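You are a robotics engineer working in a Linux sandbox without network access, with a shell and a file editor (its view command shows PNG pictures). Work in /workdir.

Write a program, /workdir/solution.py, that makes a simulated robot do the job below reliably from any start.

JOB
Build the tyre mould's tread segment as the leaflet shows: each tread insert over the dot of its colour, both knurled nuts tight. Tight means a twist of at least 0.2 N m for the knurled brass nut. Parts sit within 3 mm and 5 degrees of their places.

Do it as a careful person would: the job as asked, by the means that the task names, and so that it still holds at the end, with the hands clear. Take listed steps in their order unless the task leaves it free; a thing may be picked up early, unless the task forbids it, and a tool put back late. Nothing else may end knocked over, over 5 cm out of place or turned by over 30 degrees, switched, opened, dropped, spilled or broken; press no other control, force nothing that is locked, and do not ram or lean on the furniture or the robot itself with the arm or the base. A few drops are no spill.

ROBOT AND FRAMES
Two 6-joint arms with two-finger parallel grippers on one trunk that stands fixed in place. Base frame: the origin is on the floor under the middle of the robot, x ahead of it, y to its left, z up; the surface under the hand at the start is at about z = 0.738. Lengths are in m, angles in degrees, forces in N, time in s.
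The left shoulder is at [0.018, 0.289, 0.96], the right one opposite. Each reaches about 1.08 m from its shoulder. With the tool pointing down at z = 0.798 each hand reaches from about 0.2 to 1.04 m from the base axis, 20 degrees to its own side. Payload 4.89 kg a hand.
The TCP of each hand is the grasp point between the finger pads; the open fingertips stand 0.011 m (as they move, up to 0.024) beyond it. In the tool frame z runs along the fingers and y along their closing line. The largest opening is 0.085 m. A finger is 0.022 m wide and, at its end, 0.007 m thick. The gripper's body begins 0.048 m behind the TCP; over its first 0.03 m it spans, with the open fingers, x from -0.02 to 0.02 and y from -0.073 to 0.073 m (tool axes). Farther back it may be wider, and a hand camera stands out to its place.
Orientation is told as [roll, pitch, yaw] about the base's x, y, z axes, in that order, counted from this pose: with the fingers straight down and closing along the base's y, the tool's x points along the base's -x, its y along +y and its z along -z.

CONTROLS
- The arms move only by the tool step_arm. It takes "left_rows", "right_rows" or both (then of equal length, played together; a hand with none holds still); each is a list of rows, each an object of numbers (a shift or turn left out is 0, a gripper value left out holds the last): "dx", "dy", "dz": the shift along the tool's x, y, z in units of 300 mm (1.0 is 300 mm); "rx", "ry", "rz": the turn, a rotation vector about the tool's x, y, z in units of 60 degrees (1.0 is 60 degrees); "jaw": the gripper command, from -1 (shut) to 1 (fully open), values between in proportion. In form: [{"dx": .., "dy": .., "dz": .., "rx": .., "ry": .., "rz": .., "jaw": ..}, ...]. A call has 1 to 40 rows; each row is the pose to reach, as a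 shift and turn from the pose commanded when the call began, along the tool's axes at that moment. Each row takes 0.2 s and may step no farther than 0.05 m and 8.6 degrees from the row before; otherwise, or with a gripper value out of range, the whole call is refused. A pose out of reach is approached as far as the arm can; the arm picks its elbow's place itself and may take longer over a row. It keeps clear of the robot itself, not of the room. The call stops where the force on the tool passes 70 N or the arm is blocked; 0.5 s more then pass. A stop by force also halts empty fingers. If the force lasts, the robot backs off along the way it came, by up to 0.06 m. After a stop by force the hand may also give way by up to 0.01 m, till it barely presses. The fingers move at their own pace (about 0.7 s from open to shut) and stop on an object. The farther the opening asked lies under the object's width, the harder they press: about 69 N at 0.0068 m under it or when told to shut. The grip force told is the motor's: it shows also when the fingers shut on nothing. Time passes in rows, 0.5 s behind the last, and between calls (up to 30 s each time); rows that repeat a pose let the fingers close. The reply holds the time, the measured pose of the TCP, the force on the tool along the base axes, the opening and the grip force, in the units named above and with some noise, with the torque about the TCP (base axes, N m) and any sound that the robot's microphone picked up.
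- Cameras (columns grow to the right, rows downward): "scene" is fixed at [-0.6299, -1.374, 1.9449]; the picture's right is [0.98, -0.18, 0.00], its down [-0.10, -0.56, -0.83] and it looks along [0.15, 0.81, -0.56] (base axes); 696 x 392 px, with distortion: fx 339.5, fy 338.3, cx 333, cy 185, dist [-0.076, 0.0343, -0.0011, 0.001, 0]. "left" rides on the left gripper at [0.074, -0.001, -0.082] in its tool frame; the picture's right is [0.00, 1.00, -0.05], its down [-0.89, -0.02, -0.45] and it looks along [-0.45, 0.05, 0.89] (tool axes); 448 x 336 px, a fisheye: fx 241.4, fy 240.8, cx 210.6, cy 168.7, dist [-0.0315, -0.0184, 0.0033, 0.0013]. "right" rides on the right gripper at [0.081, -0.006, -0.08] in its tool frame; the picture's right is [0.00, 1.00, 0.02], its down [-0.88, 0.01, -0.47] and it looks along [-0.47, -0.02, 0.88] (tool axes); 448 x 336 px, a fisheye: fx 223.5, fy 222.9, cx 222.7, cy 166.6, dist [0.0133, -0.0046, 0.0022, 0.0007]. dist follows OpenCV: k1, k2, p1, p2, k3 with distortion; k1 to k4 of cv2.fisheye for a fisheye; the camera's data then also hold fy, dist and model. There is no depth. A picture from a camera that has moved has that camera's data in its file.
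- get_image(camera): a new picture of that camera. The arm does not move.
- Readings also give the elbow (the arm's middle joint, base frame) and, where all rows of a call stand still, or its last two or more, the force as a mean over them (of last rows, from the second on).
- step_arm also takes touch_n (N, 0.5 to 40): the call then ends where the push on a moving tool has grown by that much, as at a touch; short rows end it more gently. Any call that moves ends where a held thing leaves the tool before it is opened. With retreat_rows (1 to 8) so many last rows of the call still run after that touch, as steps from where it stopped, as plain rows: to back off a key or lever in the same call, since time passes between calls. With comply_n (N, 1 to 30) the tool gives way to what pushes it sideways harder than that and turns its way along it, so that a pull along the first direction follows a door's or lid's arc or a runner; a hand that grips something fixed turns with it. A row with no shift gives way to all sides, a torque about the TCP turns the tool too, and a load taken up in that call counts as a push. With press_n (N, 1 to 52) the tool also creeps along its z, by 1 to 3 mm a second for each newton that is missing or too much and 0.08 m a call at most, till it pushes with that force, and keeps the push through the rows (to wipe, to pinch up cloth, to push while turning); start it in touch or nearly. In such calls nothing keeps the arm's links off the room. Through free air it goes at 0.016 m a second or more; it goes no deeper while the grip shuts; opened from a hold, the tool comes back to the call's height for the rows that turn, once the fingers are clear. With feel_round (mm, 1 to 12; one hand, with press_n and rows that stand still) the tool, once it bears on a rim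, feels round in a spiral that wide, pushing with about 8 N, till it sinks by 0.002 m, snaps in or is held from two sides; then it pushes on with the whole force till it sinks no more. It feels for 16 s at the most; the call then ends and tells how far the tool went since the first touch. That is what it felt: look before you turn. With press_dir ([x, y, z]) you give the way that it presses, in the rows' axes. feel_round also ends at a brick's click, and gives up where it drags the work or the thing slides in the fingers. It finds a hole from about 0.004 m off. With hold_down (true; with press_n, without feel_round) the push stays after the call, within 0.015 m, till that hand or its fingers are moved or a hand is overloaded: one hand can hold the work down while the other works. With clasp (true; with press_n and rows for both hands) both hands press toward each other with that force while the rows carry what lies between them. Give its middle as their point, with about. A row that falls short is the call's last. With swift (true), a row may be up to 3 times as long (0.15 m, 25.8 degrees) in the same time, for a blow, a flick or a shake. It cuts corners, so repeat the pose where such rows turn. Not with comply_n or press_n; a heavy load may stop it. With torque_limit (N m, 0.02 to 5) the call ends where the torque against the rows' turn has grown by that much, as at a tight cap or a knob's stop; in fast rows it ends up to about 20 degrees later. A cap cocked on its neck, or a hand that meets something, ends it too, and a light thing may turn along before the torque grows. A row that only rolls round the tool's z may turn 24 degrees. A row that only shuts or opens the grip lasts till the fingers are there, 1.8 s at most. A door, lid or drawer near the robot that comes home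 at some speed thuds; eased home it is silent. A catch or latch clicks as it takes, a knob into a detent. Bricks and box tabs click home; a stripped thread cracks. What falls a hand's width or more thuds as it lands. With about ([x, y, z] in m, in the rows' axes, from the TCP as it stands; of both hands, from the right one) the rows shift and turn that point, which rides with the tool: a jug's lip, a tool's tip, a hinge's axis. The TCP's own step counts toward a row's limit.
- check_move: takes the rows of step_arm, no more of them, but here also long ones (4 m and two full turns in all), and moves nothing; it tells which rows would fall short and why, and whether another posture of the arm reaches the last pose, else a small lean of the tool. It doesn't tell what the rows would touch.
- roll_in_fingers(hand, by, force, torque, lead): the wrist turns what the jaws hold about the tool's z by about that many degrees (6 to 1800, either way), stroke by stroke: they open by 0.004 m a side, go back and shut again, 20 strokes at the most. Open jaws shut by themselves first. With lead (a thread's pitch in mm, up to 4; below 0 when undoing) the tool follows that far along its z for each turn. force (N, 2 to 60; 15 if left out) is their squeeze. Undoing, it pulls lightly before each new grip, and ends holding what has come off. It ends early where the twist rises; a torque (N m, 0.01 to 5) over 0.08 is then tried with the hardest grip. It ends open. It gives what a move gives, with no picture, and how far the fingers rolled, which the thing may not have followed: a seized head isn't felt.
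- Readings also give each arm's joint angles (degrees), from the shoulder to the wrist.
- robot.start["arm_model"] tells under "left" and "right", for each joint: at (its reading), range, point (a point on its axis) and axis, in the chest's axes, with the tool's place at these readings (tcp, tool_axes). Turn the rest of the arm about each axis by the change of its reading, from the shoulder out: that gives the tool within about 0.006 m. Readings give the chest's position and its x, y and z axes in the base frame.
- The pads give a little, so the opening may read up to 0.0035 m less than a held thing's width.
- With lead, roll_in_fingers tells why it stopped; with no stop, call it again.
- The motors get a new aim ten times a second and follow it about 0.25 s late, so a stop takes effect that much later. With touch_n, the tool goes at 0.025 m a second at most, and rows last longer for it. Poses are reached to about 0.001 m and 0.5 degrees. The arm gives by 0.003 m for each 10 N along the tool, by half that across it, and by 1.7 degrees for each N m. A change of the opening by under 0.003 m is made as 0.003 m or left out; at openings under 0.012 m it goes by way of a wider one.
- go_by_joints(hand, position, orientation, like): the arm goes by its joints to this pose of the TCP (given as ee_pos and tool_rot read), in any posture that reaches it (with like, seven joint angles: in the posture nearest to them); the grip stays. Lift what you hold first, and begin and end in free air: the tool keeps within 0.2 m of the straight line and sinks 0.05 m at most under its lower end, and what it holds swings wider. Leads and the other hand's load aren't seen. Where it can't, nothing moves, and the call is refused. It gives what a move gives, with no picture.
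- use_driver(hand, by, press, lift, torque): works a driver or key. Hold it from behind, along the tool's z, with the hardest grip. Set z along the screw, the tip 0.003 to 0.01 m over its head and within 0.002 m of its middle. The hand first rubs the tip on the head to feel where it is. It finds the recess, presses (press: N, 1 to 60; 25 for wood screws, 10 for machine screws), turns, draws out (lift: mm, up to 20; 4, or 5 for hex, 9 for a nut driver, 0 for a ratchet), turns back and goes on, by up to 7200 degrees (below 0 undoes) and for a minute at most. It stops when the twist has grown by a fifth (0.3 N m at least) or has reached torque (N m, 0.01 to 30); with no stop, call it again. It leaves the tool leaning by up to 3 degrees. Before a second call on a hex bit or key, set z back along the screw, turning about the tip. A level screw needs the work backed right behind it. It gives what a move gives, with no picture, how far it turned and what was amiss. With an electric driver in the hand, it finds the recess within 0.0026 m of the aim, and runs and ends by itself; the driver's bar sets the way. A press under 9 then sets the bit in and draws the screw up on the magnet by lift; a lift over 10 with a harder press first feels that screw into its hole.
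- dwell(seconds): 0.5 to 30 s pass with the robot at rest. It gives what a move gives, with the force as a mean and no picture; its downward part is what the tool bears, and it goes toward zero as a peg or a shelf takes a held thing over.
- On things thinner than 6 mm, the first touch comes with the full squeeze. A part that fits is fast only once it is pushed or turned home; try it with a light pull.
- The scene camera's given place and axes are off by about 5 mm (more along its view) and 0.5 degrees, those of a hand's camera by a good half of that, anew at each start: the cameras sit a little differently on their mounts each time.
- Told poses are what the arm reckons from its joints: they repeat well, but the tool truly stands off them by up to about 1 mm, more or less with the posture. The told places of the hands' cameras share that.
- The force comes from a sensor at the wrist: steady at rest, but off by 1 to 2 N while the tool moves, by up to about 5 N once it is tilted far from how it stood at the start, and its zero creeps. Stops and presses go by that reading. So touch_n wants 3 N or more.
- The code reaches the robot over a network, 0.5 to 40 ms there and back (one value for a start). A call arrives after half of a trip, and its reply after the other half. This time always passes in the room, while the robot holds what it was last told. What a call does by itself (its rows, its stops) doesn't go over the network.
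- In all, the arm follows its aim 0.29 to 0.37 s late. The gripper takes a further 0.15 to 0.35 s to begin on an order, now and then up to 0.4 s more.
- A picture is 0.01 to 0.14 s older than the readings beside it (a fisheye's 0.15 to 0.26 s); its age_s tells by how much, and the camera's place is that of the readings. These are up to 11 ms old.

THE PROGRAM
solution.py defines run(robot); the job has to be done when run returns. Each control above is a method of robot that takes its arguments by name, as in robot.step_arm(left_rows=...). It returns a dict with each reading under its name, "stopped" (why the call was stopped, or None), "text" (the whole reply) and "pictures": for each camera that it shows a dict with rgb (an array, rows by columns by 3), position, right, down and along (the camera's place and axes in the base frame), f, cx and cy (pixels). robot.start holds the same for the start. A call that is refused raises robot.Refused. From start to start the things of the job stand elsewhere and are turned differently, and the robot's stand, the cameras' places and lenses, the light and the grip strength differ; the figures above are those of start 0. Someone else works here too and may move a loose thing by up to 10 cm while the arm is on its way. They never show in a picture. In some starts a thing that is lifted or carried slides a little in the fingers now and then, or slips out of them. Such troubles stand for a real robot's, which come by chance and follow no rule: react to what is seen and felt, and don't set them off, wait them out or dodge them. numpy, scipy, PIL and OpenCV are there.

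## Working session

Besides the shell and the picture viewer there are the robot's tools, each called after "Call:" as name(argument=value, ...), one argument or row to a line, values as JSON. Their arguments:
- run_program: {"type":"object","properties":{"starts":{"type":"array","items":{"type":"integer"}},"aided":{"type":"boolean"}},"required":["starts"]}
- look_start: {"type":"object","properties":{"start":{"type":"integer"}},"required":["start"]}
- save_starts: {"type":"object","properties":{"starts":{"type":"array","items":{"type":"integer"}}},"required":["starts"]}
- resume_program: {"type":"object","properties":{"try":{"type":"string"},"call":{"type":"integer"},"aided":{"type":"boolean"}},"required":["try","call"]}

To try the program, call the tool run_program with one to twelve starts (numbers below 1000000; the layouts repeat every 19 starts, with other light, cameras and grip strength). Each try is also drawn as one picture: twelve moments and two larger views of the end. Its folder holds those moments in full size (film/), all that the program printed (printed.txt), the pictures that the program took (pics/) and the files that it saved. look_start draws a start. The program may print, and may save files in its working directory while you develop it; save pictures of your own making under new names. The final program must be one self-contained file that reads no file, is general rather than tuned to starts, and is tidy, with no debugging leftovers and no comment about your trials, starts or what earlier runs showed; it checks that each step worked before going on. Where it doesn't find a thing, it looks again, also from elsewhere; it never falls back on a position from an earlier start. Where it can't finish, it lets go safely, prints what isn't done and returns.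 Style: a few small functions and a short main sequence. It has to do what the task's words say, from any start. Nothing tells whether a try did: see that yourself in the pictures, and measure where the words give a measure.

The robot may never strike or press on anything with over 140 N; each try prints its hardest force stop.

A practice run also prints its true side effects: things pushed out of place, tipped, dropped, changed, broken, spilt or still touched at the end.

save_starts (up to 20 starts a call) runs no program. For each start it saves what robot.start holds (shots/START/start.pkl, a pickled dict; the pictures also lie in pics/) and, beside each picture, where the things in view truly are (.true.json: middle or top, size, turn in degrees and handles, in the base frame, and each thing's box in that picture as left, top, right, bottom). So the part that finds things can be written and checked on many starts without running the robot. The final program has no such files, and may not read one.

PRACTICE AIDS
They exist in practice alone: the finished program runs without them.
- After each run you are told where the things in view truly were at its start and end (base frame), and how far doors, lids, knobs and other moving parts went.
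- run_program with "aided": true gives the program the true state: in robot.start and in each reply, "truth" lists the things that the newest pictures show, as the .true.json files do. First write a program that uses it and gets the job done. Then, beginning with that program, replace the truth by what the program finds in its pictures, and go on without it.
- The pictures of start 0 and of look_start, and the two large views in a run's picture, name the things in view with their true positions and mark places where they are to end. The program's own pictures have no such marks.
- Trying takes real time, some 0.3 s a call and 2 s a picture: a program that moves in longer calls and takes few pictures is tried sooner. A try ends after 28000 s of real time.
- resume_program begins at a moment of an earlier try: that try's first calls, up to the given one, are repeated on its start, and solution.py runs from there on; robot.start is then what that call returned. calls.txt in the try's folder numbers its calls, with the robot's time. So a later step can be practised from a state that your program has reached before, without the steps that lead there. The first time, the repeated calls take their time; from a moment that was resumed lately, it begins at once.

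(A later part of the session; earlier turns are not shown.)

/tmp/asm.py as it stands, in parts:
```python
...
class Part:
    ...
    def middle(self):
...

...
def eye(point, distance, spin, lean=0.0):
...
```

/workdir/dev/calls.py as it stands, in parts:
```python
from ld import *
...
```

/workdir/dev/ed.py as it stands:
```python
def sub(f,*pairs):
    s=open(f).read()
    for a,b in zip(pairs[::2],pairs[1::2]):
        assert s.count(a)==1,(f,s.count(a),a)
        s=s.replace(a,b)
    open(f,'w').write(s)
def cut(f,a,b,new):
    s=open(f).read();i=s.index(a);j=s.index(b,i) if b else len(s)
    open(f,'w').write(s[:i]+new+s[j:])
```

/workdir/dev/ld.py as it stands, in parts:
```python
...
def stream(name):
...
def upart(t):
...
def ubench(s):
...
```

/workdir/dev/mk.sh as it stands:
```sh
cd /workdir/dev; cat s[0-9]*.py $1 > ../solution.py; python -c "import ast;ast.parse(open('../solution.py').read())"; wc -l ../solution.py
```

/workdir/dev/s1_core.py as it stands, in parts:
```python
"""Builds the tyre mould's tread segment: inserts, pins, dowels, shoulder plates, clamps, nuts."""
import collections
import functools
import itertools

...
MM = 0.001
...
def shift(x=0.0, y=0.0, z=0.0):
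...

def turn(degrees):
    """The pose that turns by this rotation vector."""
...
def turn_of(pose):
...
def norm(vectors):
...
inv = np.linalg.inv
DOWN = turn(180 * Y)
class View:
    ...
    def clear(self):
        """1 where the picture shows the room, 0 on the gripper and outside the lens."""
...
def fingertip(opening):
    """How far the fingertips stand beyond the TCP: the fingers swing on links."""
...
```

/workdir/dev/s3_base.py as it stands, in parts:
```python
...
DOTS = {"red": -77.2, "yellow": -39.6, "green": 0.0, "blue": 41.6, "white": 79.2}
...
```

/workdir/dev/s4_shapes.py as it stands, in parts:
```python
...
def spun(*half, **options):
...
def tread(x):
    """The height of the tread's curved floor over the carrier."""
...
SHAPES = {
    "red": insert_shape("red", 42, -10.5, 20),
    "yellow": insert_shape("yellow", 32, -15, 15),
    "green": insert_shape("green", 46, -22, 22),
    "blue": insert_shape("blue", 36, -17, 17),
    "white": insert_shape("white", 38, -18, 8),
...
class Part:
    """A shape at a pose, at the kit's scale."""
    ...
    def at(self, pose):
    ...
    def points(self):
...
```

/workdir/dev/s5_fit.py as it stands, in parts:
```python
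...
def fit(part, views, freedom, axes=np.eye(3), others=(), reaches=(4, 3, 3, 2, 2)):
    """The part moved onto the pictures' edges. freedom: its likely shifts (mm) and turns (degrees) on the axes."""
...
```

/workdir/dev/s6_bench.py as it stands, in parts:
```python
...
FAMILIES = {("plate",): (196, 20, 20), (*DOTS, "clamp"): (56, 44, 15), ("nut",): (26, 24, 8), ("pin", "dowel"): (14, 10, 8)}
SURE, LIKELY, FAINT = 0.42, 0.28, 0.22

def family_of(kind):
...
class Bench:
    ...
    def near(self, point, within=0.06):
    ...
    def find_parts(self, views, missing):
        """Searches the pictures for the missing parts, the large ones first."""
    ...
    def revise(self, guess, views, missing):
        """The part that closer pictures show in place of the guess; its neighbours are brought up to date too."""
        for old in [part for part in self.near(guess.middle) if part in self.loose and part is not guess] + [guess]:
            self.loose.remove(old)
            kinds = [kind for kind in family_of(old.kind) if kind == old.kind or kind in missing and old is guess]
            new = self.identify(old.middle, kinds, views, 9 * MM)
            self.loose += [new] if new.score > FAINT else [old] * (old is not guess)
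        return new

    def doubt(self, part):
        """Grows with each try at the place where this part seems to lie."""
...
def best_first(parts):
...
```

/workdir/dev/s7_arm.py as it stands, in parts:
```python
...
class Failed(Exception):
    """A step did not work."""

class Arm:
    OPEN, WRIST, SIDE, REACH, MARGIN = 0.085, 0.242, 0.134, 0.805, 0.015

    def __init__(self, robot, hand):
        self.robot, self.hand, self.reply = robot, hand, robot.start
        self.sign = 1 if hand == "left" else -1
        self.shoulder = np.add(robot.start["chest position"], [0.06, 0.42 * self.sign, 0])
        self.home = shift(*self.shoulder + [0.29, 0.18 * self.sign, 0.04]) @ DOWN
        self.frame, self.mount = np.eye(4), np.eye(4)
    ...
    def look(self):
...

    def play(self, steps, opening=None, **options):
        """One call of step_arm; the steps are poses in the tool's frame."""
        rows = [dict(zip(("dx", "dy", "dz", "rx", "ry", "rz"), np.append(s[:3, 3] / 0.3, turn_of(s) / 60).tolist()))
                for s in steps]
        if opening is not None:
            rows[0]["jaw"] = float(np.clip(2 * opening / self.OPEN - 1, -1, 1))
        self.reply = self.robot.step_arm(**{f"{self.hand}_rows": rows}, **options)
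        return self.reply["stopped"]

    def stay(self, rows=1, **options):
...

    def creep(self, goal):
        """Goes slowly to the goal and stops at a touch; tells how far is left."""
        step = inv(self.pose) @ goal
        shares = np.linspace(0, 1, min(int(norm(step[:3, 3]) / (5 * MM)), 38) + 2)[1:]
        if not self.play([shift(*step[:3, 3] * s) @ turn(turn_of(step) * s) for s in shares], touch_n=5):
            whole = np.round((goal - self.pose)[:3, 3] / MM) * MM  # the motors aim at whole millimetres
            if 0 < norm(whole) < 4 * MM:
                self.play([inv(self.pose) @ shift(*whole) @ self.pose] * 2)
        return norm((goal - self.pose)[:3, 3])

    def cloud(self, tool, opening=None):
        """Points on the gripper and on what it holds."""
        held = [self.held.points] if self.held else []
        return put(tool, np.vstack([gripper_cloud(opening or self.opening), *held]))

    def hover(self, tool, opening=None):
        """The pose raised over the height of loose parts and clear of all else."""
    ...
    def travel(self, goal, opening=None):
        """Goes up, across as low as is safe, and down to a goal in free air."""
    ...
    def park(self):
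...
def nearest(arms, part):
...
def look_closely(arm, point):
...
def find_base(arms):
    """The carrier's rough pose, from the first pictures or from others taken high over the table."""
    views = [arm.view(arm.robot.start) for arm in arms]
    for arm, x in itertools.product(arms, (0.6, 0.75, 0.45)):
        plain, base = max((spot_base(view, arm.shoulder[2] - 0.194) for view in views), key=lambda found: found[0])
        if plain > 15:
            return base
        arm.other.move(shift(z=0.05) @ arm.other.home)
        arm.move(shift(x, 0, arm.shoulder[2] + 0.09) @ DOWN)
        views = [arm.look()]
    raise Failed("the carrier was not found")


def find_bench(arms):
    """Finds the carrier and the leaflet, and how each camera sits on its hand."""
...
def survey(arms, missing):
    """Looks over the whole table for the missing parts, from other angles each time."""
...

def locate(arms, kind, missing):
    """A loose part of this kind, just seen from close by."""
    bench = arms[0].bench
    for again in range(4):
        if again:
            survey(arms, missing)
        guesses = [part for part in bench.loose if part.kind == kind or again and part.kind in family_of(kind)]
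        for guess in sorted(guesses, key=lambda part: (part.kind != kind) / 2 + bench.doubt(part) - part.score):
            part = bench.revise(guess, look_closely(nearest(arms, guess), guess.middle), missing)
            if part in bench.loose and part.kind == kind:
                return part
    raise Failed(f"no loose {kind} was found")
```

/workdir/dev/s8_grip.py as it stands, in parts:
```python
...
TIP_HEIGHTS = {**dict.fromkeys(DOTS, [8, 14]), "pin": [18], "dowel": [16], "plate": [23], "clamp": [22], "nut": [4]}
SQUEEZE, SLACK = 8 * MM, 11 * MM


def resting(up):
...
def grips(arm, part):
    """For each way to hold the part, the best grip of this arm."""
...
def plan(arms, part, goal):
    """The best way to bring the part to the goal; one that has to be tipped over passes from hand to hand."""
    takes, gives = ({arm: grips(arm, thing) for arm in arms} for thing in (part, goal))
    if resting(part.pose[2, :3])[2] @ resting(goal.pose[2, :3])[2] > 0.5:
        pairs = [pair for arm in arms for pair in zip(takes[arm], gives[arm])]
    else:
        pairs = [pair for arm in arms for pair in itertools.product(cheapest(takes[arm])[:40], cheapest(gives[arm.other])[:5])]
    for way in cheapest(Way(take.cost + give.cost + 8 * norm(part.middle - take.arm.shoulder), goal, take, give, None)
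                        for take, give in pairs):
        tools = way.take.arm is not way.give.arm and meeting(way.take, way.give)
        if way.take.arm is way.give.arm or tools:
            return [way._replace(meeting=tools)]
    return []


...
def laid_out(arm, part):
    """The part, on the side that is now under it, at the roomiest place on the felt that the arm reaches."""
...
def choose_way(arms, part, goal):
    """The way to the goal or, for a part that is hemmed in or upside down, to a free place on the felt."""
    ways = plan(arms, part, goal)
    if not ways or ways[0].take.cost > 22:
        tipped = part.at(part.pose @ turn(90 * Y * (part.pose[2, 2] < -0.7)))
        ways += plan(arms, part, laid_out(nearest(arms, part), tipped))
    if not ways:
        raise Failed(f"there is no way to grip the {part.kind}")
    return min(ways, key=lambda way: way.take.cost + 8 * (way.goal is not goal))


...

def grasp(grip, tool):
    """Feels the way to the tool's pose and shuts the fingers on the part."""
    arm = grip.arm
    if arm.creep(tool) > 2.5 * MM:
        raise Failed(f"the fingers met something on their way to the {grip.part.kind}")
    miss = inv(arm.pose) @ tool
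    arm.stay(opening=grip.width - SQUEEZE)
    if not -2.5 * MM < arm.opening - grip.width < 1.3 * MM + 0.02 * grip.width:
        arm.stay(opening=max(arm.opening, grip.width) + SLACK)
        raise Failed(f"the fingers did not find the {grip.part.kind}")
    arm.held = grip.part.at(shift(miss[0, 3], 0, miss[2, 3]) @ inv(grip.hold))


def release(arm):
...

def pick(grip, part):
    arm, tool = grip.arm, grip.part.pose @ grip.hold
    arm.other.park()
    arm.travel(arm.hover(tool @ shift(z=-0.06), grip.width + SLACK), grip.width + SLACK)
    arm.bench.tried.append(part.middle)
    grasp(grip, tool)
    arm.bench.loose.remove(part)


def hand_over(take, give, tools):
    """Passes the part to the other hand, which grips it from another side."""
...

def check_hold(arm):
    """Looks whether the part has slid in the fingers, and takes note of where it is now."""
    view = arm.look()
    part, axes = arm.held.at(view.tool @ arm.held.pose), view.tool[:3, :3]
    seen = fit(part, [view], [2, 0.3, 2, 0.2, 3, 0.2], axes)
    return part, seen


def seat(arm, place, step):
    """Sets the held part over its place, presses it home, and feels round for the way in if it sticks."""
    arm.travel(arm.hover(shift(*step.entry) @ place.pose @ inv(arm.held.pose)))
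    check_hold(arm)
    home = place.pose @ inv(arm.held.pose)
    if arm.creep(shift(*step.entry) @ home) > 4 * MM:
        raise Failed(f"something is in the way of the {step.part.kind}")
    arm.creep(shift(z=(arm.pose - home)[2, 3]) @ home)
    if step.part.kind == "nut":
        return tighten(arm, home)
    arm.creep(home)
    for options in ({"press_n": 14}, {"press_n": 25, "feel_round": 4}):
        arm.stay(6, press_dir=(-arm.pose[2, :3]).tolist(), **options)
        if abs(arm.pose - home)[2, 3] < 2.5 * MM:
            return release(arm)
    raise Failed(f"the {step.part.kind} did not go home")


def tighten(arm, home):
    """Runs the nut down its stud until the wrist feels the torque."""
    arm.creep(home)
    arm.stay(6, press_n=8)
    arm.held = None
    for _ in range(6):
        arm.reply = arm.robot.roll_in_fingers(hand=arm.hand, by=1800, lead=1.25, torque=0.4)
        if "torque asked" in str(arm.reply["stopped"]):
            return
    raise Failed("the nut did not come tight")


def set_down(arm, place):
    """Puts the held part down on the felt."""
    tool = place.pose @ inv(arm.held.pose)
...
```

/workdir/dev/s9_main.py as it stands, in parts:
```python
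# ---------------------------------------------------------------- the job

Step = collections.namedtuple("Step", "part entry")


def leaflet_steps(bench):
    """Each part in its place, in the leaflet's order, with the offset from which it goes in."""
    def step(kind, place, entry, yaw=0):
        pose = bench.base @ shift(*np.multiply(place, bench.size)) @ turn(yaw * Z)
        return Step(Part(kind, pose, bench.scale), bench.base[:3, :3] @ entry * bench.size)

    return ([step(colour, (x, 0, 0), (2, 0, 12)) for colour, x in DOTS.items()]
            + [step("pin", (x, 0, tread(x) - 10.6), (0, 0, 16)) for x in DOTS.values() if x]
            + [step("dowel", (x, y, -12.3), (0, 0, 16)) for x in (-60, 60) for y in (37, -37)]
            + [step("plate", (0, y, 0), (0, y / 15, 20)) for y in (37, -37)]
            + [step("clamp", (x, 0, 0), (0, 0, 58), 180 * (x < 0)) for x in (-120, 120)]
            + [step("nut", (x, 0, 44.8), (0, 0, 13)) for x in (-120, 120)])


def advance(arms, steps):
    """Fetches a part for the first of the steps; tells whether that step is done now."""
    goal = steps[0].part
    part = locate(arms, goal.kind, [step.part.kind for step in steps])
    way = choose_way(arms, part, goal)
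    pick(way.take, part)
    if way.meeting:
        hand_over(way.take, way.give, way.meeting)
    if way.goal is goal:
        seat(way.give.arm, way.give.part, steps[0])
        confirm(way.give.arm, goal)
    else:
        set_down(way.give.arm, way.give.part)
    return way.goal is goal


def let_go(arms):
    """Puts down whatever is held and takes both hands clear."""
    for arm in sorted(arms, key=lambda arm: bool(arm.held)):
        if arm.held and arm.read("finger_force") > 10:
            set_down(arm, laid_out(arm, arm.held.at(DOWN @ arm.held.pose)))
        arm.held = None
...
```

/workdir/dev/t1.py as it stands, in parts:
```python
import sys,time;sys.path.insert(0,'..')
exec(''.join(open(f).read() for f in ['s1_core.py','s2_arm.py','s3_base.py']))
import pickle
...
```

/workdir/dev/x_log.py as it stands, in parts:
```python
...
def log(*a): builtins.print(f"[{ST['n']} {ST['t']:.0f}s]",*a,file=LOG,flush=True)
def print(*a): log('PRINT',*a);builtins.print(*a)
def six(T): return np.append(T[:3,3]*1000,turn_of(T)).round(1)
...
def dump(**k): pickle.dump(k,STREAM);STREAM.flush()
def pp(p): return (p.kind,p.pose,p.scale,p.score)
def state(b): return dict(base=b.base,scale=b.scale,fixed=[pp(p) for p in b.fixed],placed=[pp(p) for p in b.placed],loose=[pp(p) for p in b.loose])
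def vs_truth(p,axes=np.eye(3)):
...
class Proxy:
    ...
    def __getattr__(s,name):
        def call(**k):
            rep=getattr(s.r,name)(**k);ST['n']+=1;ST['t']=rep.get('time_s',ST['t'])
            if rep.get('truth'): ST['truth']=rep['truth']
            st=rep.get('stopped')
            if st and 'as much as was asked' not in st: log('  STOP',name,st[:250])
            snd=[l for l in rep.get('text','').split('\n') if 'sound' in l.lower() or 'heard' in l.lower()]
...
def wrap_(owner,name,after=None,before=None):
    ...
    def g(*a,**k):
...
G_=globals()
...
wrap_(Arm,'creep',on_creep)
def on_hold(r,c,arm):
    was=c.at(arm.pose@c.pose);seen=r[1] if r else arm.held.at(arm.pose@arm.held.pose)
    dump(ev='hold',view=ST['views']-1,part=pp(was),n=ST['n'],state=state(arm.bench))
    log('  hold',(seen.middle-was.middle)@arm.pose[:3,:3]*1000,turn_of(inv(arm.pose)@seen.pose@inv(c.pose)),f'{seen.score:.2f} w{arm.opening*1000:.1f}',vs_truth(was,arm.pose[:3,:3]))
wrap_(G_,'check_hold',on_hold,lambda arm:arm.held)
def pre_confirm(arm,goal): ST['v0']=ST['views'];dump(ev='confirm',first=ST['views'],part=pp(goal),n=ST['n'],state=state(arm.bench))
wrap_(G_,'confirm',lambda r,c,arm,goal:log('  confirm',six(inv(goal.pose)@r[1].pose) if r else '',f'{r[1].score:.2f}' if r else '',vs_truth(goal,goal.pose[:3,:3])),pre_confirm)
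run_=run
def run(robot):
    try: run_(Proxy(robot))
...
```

```bash
cd /workdir/dev && python - <<'E'
from ed import *
sub('s7_arm.py','''        self.reply = self.robot.step_arm(**{f"{self.hand}_rows": rows}, **options)
        return self.reply["stopped"]
''','''        return self.call(self.robot.step_arm, **{f"{self.hand}_rows": rows}, **options)
''','''    def play(self, steps''','''    def call(self, control, **arguments):
        """Runs one of the robot's controls and tells why it stopped."""
        try:
            self.reply = control(**arguments)
        except self.robot.Refused as refusal:
            raise Failed(f"a move of the {self.hand} arm was refused: {refusal}")
        if self.held and "left the tool" in str(self.reply["stopped"]):
            lost, self.held = self.held, None
            raise Failed(f"the {lost.kind} slipped out of the fingers")
        return self.reply["stopped"]

    def play(self, steps''')
cut('s7_arm.py','    def creep','    def cloud','''    def creep(self, goal):
        """Goes slowly to the goal and stops at a touch; tells how far is left."""
        step = inv(self.pose) @ goal
        shares = [*np.linspace(0, 1, min(int(norm(step[:3, 3]) / (5 * MM)), 36) + 2)[1:], 1, 1]
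        if not self.play([shift(*step[:3, 3] * s) @ turn(turn_of(step) * s) for s in shares], touch_n=5):
            whole = np.round((goal - self.pose)[:3, 3] / MM) * MM  # the motors aim at whole millimetres
            if 0 < norm(whole) < 4 * MM:
                self.play([inv(self.pose) @ shift(*whole) @ self.pose] * 2)
        return norm((goal - self.pose)[:3, 3])

    def lower(self, height):
        """Creeps straight down to this height; tells how far is left."""
        return self.creep(shift(z=height - self.pose[2, 3]) @ self.pose)

''')
cut('s7_arm.py','def locate',None,'''def locate(arms, kind, missing):
    """A loose part of this kind, just seen from close by."""
    bench = arms[0].bench
    for again in range(4):
        if again:
            survey(arms, missing)
        guesses = [part for part in bench.loose if (part.kind in family_of(kind) if again else
                                                    part.kind == kind and part.score - bench.doubt(part) > FAINT / 2)]
        for guess in sorted(guesses, key=lambda part: (part.kind != kind) / 2 + bench.doubt(part) - part.score):
            part = bench.revise(guess, look_closely(nearest(arms, guess), guess.middle), missing)
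            if part in bench.loose and part.kind == kind:
                bench.tried.append(part.middle)
                return part
    raise Lost(f"no loose {kind} was found")


''')
sub('s7_arm.py','''class Arm:''','''class Lost(Exception):
    """The job cannot go on."""


class Arm:''','raise Failed("the carrier','raise Lost("the carrier')
sub('s6_bench.py','''        for old in [part for part in self.near(guess.middle) if part in self.loose and part is not guess] + [guess]:
            self.loose.remove(old)
''','''        self.loose = [part for part in self.loose if norm(part.middle - guess.middle) > 9 * MM] + [guess]
        for old in [part for part in self.near(guess.middle) if part in self.loose]:
            self.loose.remove(old)
''','SURE, LIKELY, FAINT = 0.42, 0.28, 0.22','SURE, LIKELY, FAINT = 0.4, 0.25, 0.2')
sub('s8_grip.py','''    """The best way to bring the part to the goal; one''','''    """The ways to bring the part to the goal, the best first; one''','''            return [way._replace(meeting=tools)]
    return []
''','''            yield way._replace(meeting=tools)
''','''    ways = plan(arms, part, goal)
''','''    ways = [*itertools.islice((way for way in plan(arms, part, goal) if way.give.hold[2, 2] < -0.99), 1)]
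''','''ways += plan(arms, part, laid_out(nearest(arms, part), tipped))''','''ways += itertools.islice(plan(arms, part, laid_out(nearest(arms, part), tipped)), 1)''',
'''    arm.stay(opening=grip.width - SQUEEZE)''','''    arm.stay(opening=grip.width - SQUEEZE if grip.width > 0.02 else 0)''','''    arm.bench.tried.append(part.middle)
''','')
cut('s8_grip.py','def check_hold',None,'''def check_hold(arm):
    """Looks whether the part has slid in the fingers, and takes note of where it is now."""
    view = arm.look()
    part = arm.held.at(view.tool @ arm.held.pose)
    tries = [fit(part.at(shift(z=-drop * MM) @ part.pose), [view], [0.7, 0.2, 2 if drop else 0.3, 0.2, 0.5, 0.2],
                 view.tool[:3, :3], reaches=(3, 2, 2)) for drop in (0, -3, 2, 4, 6, 8, 10, 12)]
    seen = max(tries, key=lambda seen: seen.score - 5 * norm(seen.middle - part.middle))
    if norm(seen.middle - part.middle) > 2 * MM and seen.score > max(tries[0].score + 0.05, FAINT):
        arm.held = seen.at(inv(view.tool) @ seen.pose)


def set_down(arm, place):
    """Puts the held part down on the felt."""
    tool = place.pose @ inv(arm.held.pose)
    arm.travel(arm.hover(tool))
    arm.creep(shift(z=-3 * MM) @ tool)
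    place.score = SURE
    arm.bench.loose.append(place)
    release(arm)


def seat(arm, place, step):
    """Sets the held part over its place and presses it on; feels round for the way in if it sticks."""
    arm.travel(arm.hover(shift(*step.entry) @ place.pose @ inv(arm.held.pose)))
    check_hold(arm)
    home = place.pose @ inv(arm.held.pose)
    if arm.creep(shift(*step.entry) @ home) > 4 * MM:
        raise Failed(f"something is in the way of the {place.kind}")
    if step.entry[:2].any():
        arm.creep(shift(z=(arm.pose - home)[2, 3]) @ home)
    arm.lower(home[2, 3])
    for options in ({"press_n": 12}, {"press_n": 18, "feel_round": 4}):
        arm.stay(6, **options)
        if (arm.pose - home)[2, 3] > step.caught:
            check_hold(arm)
        if (arm.pose @ arm.held.pose - place.pose)[2, 3] < step.caught:
            return roll(arm, 600) if place.kind == "nut" else release(arm)
    raise Failed(f"the {place.kind} did not go in")


def roll(arm, degrees):
    """Screws the nut on, and lets go of it; tells whether it has come tight."""
    arm.held = None
    stopped = arm.call(arm.robot.roll_in_fingers, hand=arm.hand, by=degrees, lead=PITCH, torque=TORQUE)
    return "torque asked" in str(stopped)


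def tighten(arms, nut):
    """Grips the nut on its stud and turns it until the wrist feels the torque."""
    grip = choose_way(arms, nut, nut).take
    pick(grip)
    if not any(roll(grip.arm, 1800) for _ in range(4)):
        raise Failed("the nut did not come tight")


def push_home(arms, goal):
    """Presses on a part with the tips of the shut fingers; tells how high it stands, or None if they miss it."""
    grip = min((grip for arm in arms for grip in grips(arm, goal) if grip.hold[2, 2] < -0.99),
               key=lambda grip: grip.cost + 20 * norm(grip.arm.pose[:3, 3] - goal.middle))
    arm, top = grip.arm, goal.points[norm((goal.points - goal.pose[:3, 3])[:, :2]) < 12 * MM, 2].max()
    tool = grip.part.pose @ grip.hold @ shift(y=17 * MM * (goal.kind == "clamp"))
    tool[2, 3] = top + fingertip(0)
    arm.other.park()
    arm.travel(arm.hover(shift(z=0.02) @ tool), 0)
    arm.creep(shift(z=-4 * MM) @ tool)
    for force in (20, 52, 52):
        if (arm.pose - tool)[2, 3] > 0.7 * MM:
            arm.stay(8, press_n=force)
    proud = (arm.pose - tool)[2, 3]
    return proud if proud > -3 * MM else None


def inspect(arms, goal):
    """The part as the pictures show it on its place; None if it is not there."""
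    arm = min(arms, key=lambda arm: norm(arm.pose[:3, 3] - goal.middle))
    views, others = look_closely(arm, goal.middle), arm.bench.near(goal.middle)
    seen = best_first(fit(goal.at(shift(z=proud * MM) @ goal.pose), views, [2, 2, 2, 1, 1, 1], others=others)
                      for proud in (0, 4, 8))[0]
    miss = inv(goal.pose) @ seen.pose
    return seen if seen.score > LIKELY and norm(miss[:2, 3]) < 3 * MM and norm(turn_of(miss)) < 5 else None


def secure(arms, goal):
    """Drives the part home if it stands proud; tells how high it stands then, or None if it is not on its place."""
    if goal.kind == "dowel":  # the cameras hardly tell it from its empty hole
        return push_home(arms, goal)
    seen = inspect(arms, goal)
    if seen and (goal.kind == "nut" or seen.middle[2] > goal.middle[2] + 1.2 * MM):
        tighten(arms, seen) if goal.kind == "nut" else push_home(arms, goal)
        seen = inspect(arms, goal)
    return seen and seen.middle[2] - goal.middle[2]


''')
sub('s8_grip.py','def pick(grip, part):','def pick(grip):','''    grasp(grip, tool)
    arm.bench.loose.remove(part)
''','''    grasp(grip, tool)
''','''SQUEEZE, SLACK = 8 * MM, 11 * MM
''','''SQUEEZE, SLACK = 8 * MM, 11 * MM
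PITCH, TORQUE = 1.25, 0.4
''')
open('s9_main.py','w').write('''# ---------------------------------------------------------------- the job

Step = collections.namedtuple("Step", "part entry caught")


def leaflet_steps(bench):
    """Each part in its place, in the leaflet's order, with the offset that it comes from and its guides' height."""
    def step(kind, place, entry, caught, yaw=0):
        pose = bench.base @ shift(*np.multiply(place, bench.size)) @ turn(yaw * Z)
        return Step(Part(kind, pose, bench.scale), bench.base[:3, :3] @ entry * bench.size, caught * bench.size)

    return ([step(colour, (x, 0, 0), (2, 0, 12), 4) for colour, x in DOTS.items()]
            + [step("pin", (x, 0, tread(x) - 11.2), (0, 0, 17), 8) for x in DOTS.values() if x]
            + [step("dowel", (x, y, -12.3), (0, 0, 17), 10.5) for x in (-60, 60) for y in (37, -37)]
            + [step("plate", (0, y, 0), (0, y / 15, 21), 9) for y in (37, -37)]
            + [step("clamp", (x, 0, 0), (0, 0, 59), 9, 180 * (x < 0)) for x in (-120, 120)]
            + [step("nut", (x, 0, 44.6), (0, 0, 14), 9) for x in (-120, 120)])


def deliver(arms, steps):
    """Takes a loose part to the first step's place, by way of a free place if it cannot be gripped for that."""
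    goal = steps[0].part
    for _ in range(3):
        part = locate(arms, goal.kind, [step.part.kind for step in steps])
        way = choose_way(arms, part, goal)
        pick(way.take)
        arms[0].bench.loose.remove(part)
        if way.meeting:
            hand_over(way.take, way.give, way.meeting)
        if way.goal is goal:
            return seat(way.give.arm, way.give.part, steps[0])
        set_down(way.give.arm, way.give.part)


def let_go(arms):
    """Puts down whatever is held and takes both hands clear."""
    for arm in 3 * sorted(arms, key=lambda arm: bool(arm.held)):
        with contextlib.suppress(Failed):
            if arm.held:
                set_down(arm, laid_out(arm, arm.held.at(DOWN @ arm.held.pose)))
            arm.park()


def attempt(action, arms, *arguments):
    try:
        return action(arms, *arguments)
    except Failed as trouble:
        print(f"Trying again: {trouble}.")
        let_go(arms)
        return np.inf


def carry_out(arms, steps):
    """Works at the first step until its part is home."""
    proud = None
    for _ in range(6):
        if proud is None:
            attempt(deliver, arms, steps)
        proud = attempt(secure, arms, steps[0].part)
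        if proud is not None and proud < 2 * MM:
            return
    raise Lost(f"the {steps[0].part.kind} would not go home")


def run(robot):
    arms = left, right = Arm(robot, "left"), Arm(robot, "right")
    left.other, right.other = right, left
    bench = find_bench(arms)
    steps = leaflet_steps(bench)
    try:
        while steps:
            carry_out(arms, steps)
            bench.placed.append(steps.pop(0).part)
        print("The tread segment is built and both nuts are tight.")
    except Lost as trouble:
        print(f"Giving up: {trouble}. Not done: {', '.join(step.part.kind for step in steps)}.")
    let_go(arms)
''')
sub('s1_core.py','import collections\n','import collections\nimport contextlib\n')
cut('x_log.py','def on_hold','run_=run','''def on_hold(r,c,arm):
    was=c.at(arm.pose@c.pose);seen=arm.held.at(arm.pose@arm.held.pose)
    dump(ev='hold',view=ST['views']-1,part=pp(was),n=ST['n'],state=state(arm.bench))
    log('  hold',('SLID',(seen.middle-was.middle)@arm.pose[:3,:3]*1000,turn_of(inv(arm.pose)@seen.pose@inv(c.pose))) if arm.held is not c else '',f'w{arm.opening*1000:.1f}',vs_truth(was,arm.pose[:3,:3]))
wrap_(G_,'check_hold',on_hold,lambda arm:arm.held)
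def pre_confirm(arms,goal): dump(ev='confirm',first=ST['views'],part=pp(goal),n=ST['n'],state=state(arms[0].bench))
wrap_(G_,'inspect',lambda r,c,arms,goal:log('  inspect',goal.kind,six(inv(goal.pose)@r.pose) if r else 'ABSENT',f'{r.score:.2f}' if r else '',vs_truth(goal,goal.pose[:3,:3])),pre_confirm)
wrap_(G_,'push_home',lambda r,c,arms,goal:log('  pushed',goal.kind,r and round(r*1000,1)))
''')
sub('x_log.py',"if st and 'as much as was asked' not in st:","if ST['t']>2300: raise SystemError('too long')\n            if st and not any(w in st for w in('as much as was asked','it sank','torque asked')):")
E
bash mk.sh x_log.py; cat > t31.py <<'E'
from ld import *
cv2.setNumThreads(1)
for name in sys.argv[1:]:
    E,V=stream(name);s=[e for e in E if e['ev']=='survey'][0];b=ubench(s['state']);t=time.time()
    b.find_parts([V[i] for i in s['views']],s['missing']);print(name,f'{time.time()-t:.0f}s',' '.join(f'{p.kind}{p.score*100:.0f}'+'L'*bool(p.pose[2,2]<.7) for p in b.loose))
    e=[e for e in E if e['ev']=='revise'][0];p=b.revise(upart(e['guess']),[V[i] for i in e['views']],e['missing']);print(p.kind,p.score,len(b.loose))
E
export OMP_NUM_THREADS=1; python t31.py 012_start0 012_start1 & python t31.py 012_start16; wait
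```

```text
1275 ../solution.py
012_start16 23s plate78 plate83 green47 blue49 yellow47 clamp79 white48 red52 clamp71 nut87 nut89 pin67 pin51 pin49L pin53 dowel47 dowel57 dowel57 dowel54
red 0.5926426203025155 19
012_start0 31s plate79 plate81 blue59 green58 yellow55 clamp75 white57 clamp72 red62 nut87 nut78 pin42L pin48 pin46L pin49 dowel59 dowel58 dowel52 dowel52
red 0.4118997341894473 19
012_start1 22s plate78 plate81 white55 blue58 yellow57 red61 clamp78 green57 clamp72 nut88 nut42L pin55 pin51 pin52L pin54 dowel56 dowel56 dowel57 dowel53L
red 0.6185247484440812 19
```

```bash
cd /workdir/dev && cat > t32.py <<'E'
from ld import *
cv2.setNumThreads(1)
S={'soft':SHAPES['pin'],'sharp':spun((3.6, 0), (4.8, 1.5), (4.8, 15.7), (6, 15.7), (6, 25.5), (5.3, 27), spacing=2),'c':spun((3.3, 0), (4.8, 2.5), (4.8, 15.4), (6, 15.8), (6, 26), (5.5, 27), spacing=2),'d':spun((3.3, 0), (4.8, 2.5), (4.8, 14), (6, 14.4), (6, 26), (5.5, 26.6), spacing=2)}
R={k:[] for k in S}
for name in sys.argv[1:]:
    E,V=stream(name)
    for e in [e for e in E if e['ev']=='revise' and e['guess'][0]=='pin']:
        W=[V[i] for i in e['views']]
        for k,sh in S.items():
            SHAPES['pin']=sh;g=upart(e['guess'])
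            a,b=(fit(g.at(g.pose@f),W,[2,2,.3,.5,.5,.5]) for f in (np.eye(4),shift(z=27*g.size)@DOWN));R[k].append((a.score,a.score-b.score))
for k in S: print(k,np.mean(R[k],0),np.array(R[k])[:,1])
E
python t32.py 012_start{0,1,13,16}
```

```text
soft [0.6  0.16] [0.13 0.14 0.11 0.22 0.14 0.21 0.14 0.15 0.19 0.22 0.13 0.18 0.2  0.15 0.17 0.07]
sharp [0.58 0.21] [0.19 0.2  0.16 0.2  0.19 0.24 0.2  0.2  0.24 0.26 0.19 0.22 0.26 0.22 0.23 0.13]
c [0.59 0.2 ] [0.16 0.16 0.12 0.26 0.16 0.25 0.18 0.17 0.25 0.25 0.19 0.22 0.25 0.19 0.21 0.14]
d [0.59 0.2 ] [0.16 0.17 0.11 0.24 0.17 0.26 0.2  0.19 0.25 0.25 0.19 0.23 0.27 0.19 0.2  0.16]
```

```bash
cd /workdir/dev && sed -i 's/"pin": spun(.*spacing=2),/"pin": spun((3.3, 0), (4.8, 2.5), (4.8, 15.4), (6, 15.8), (6, 26), (5.5, 27), spacing=2),/' s4_shapes.py && bash mk.sh x_log.py
```

```text
1275 ../solution.py
```

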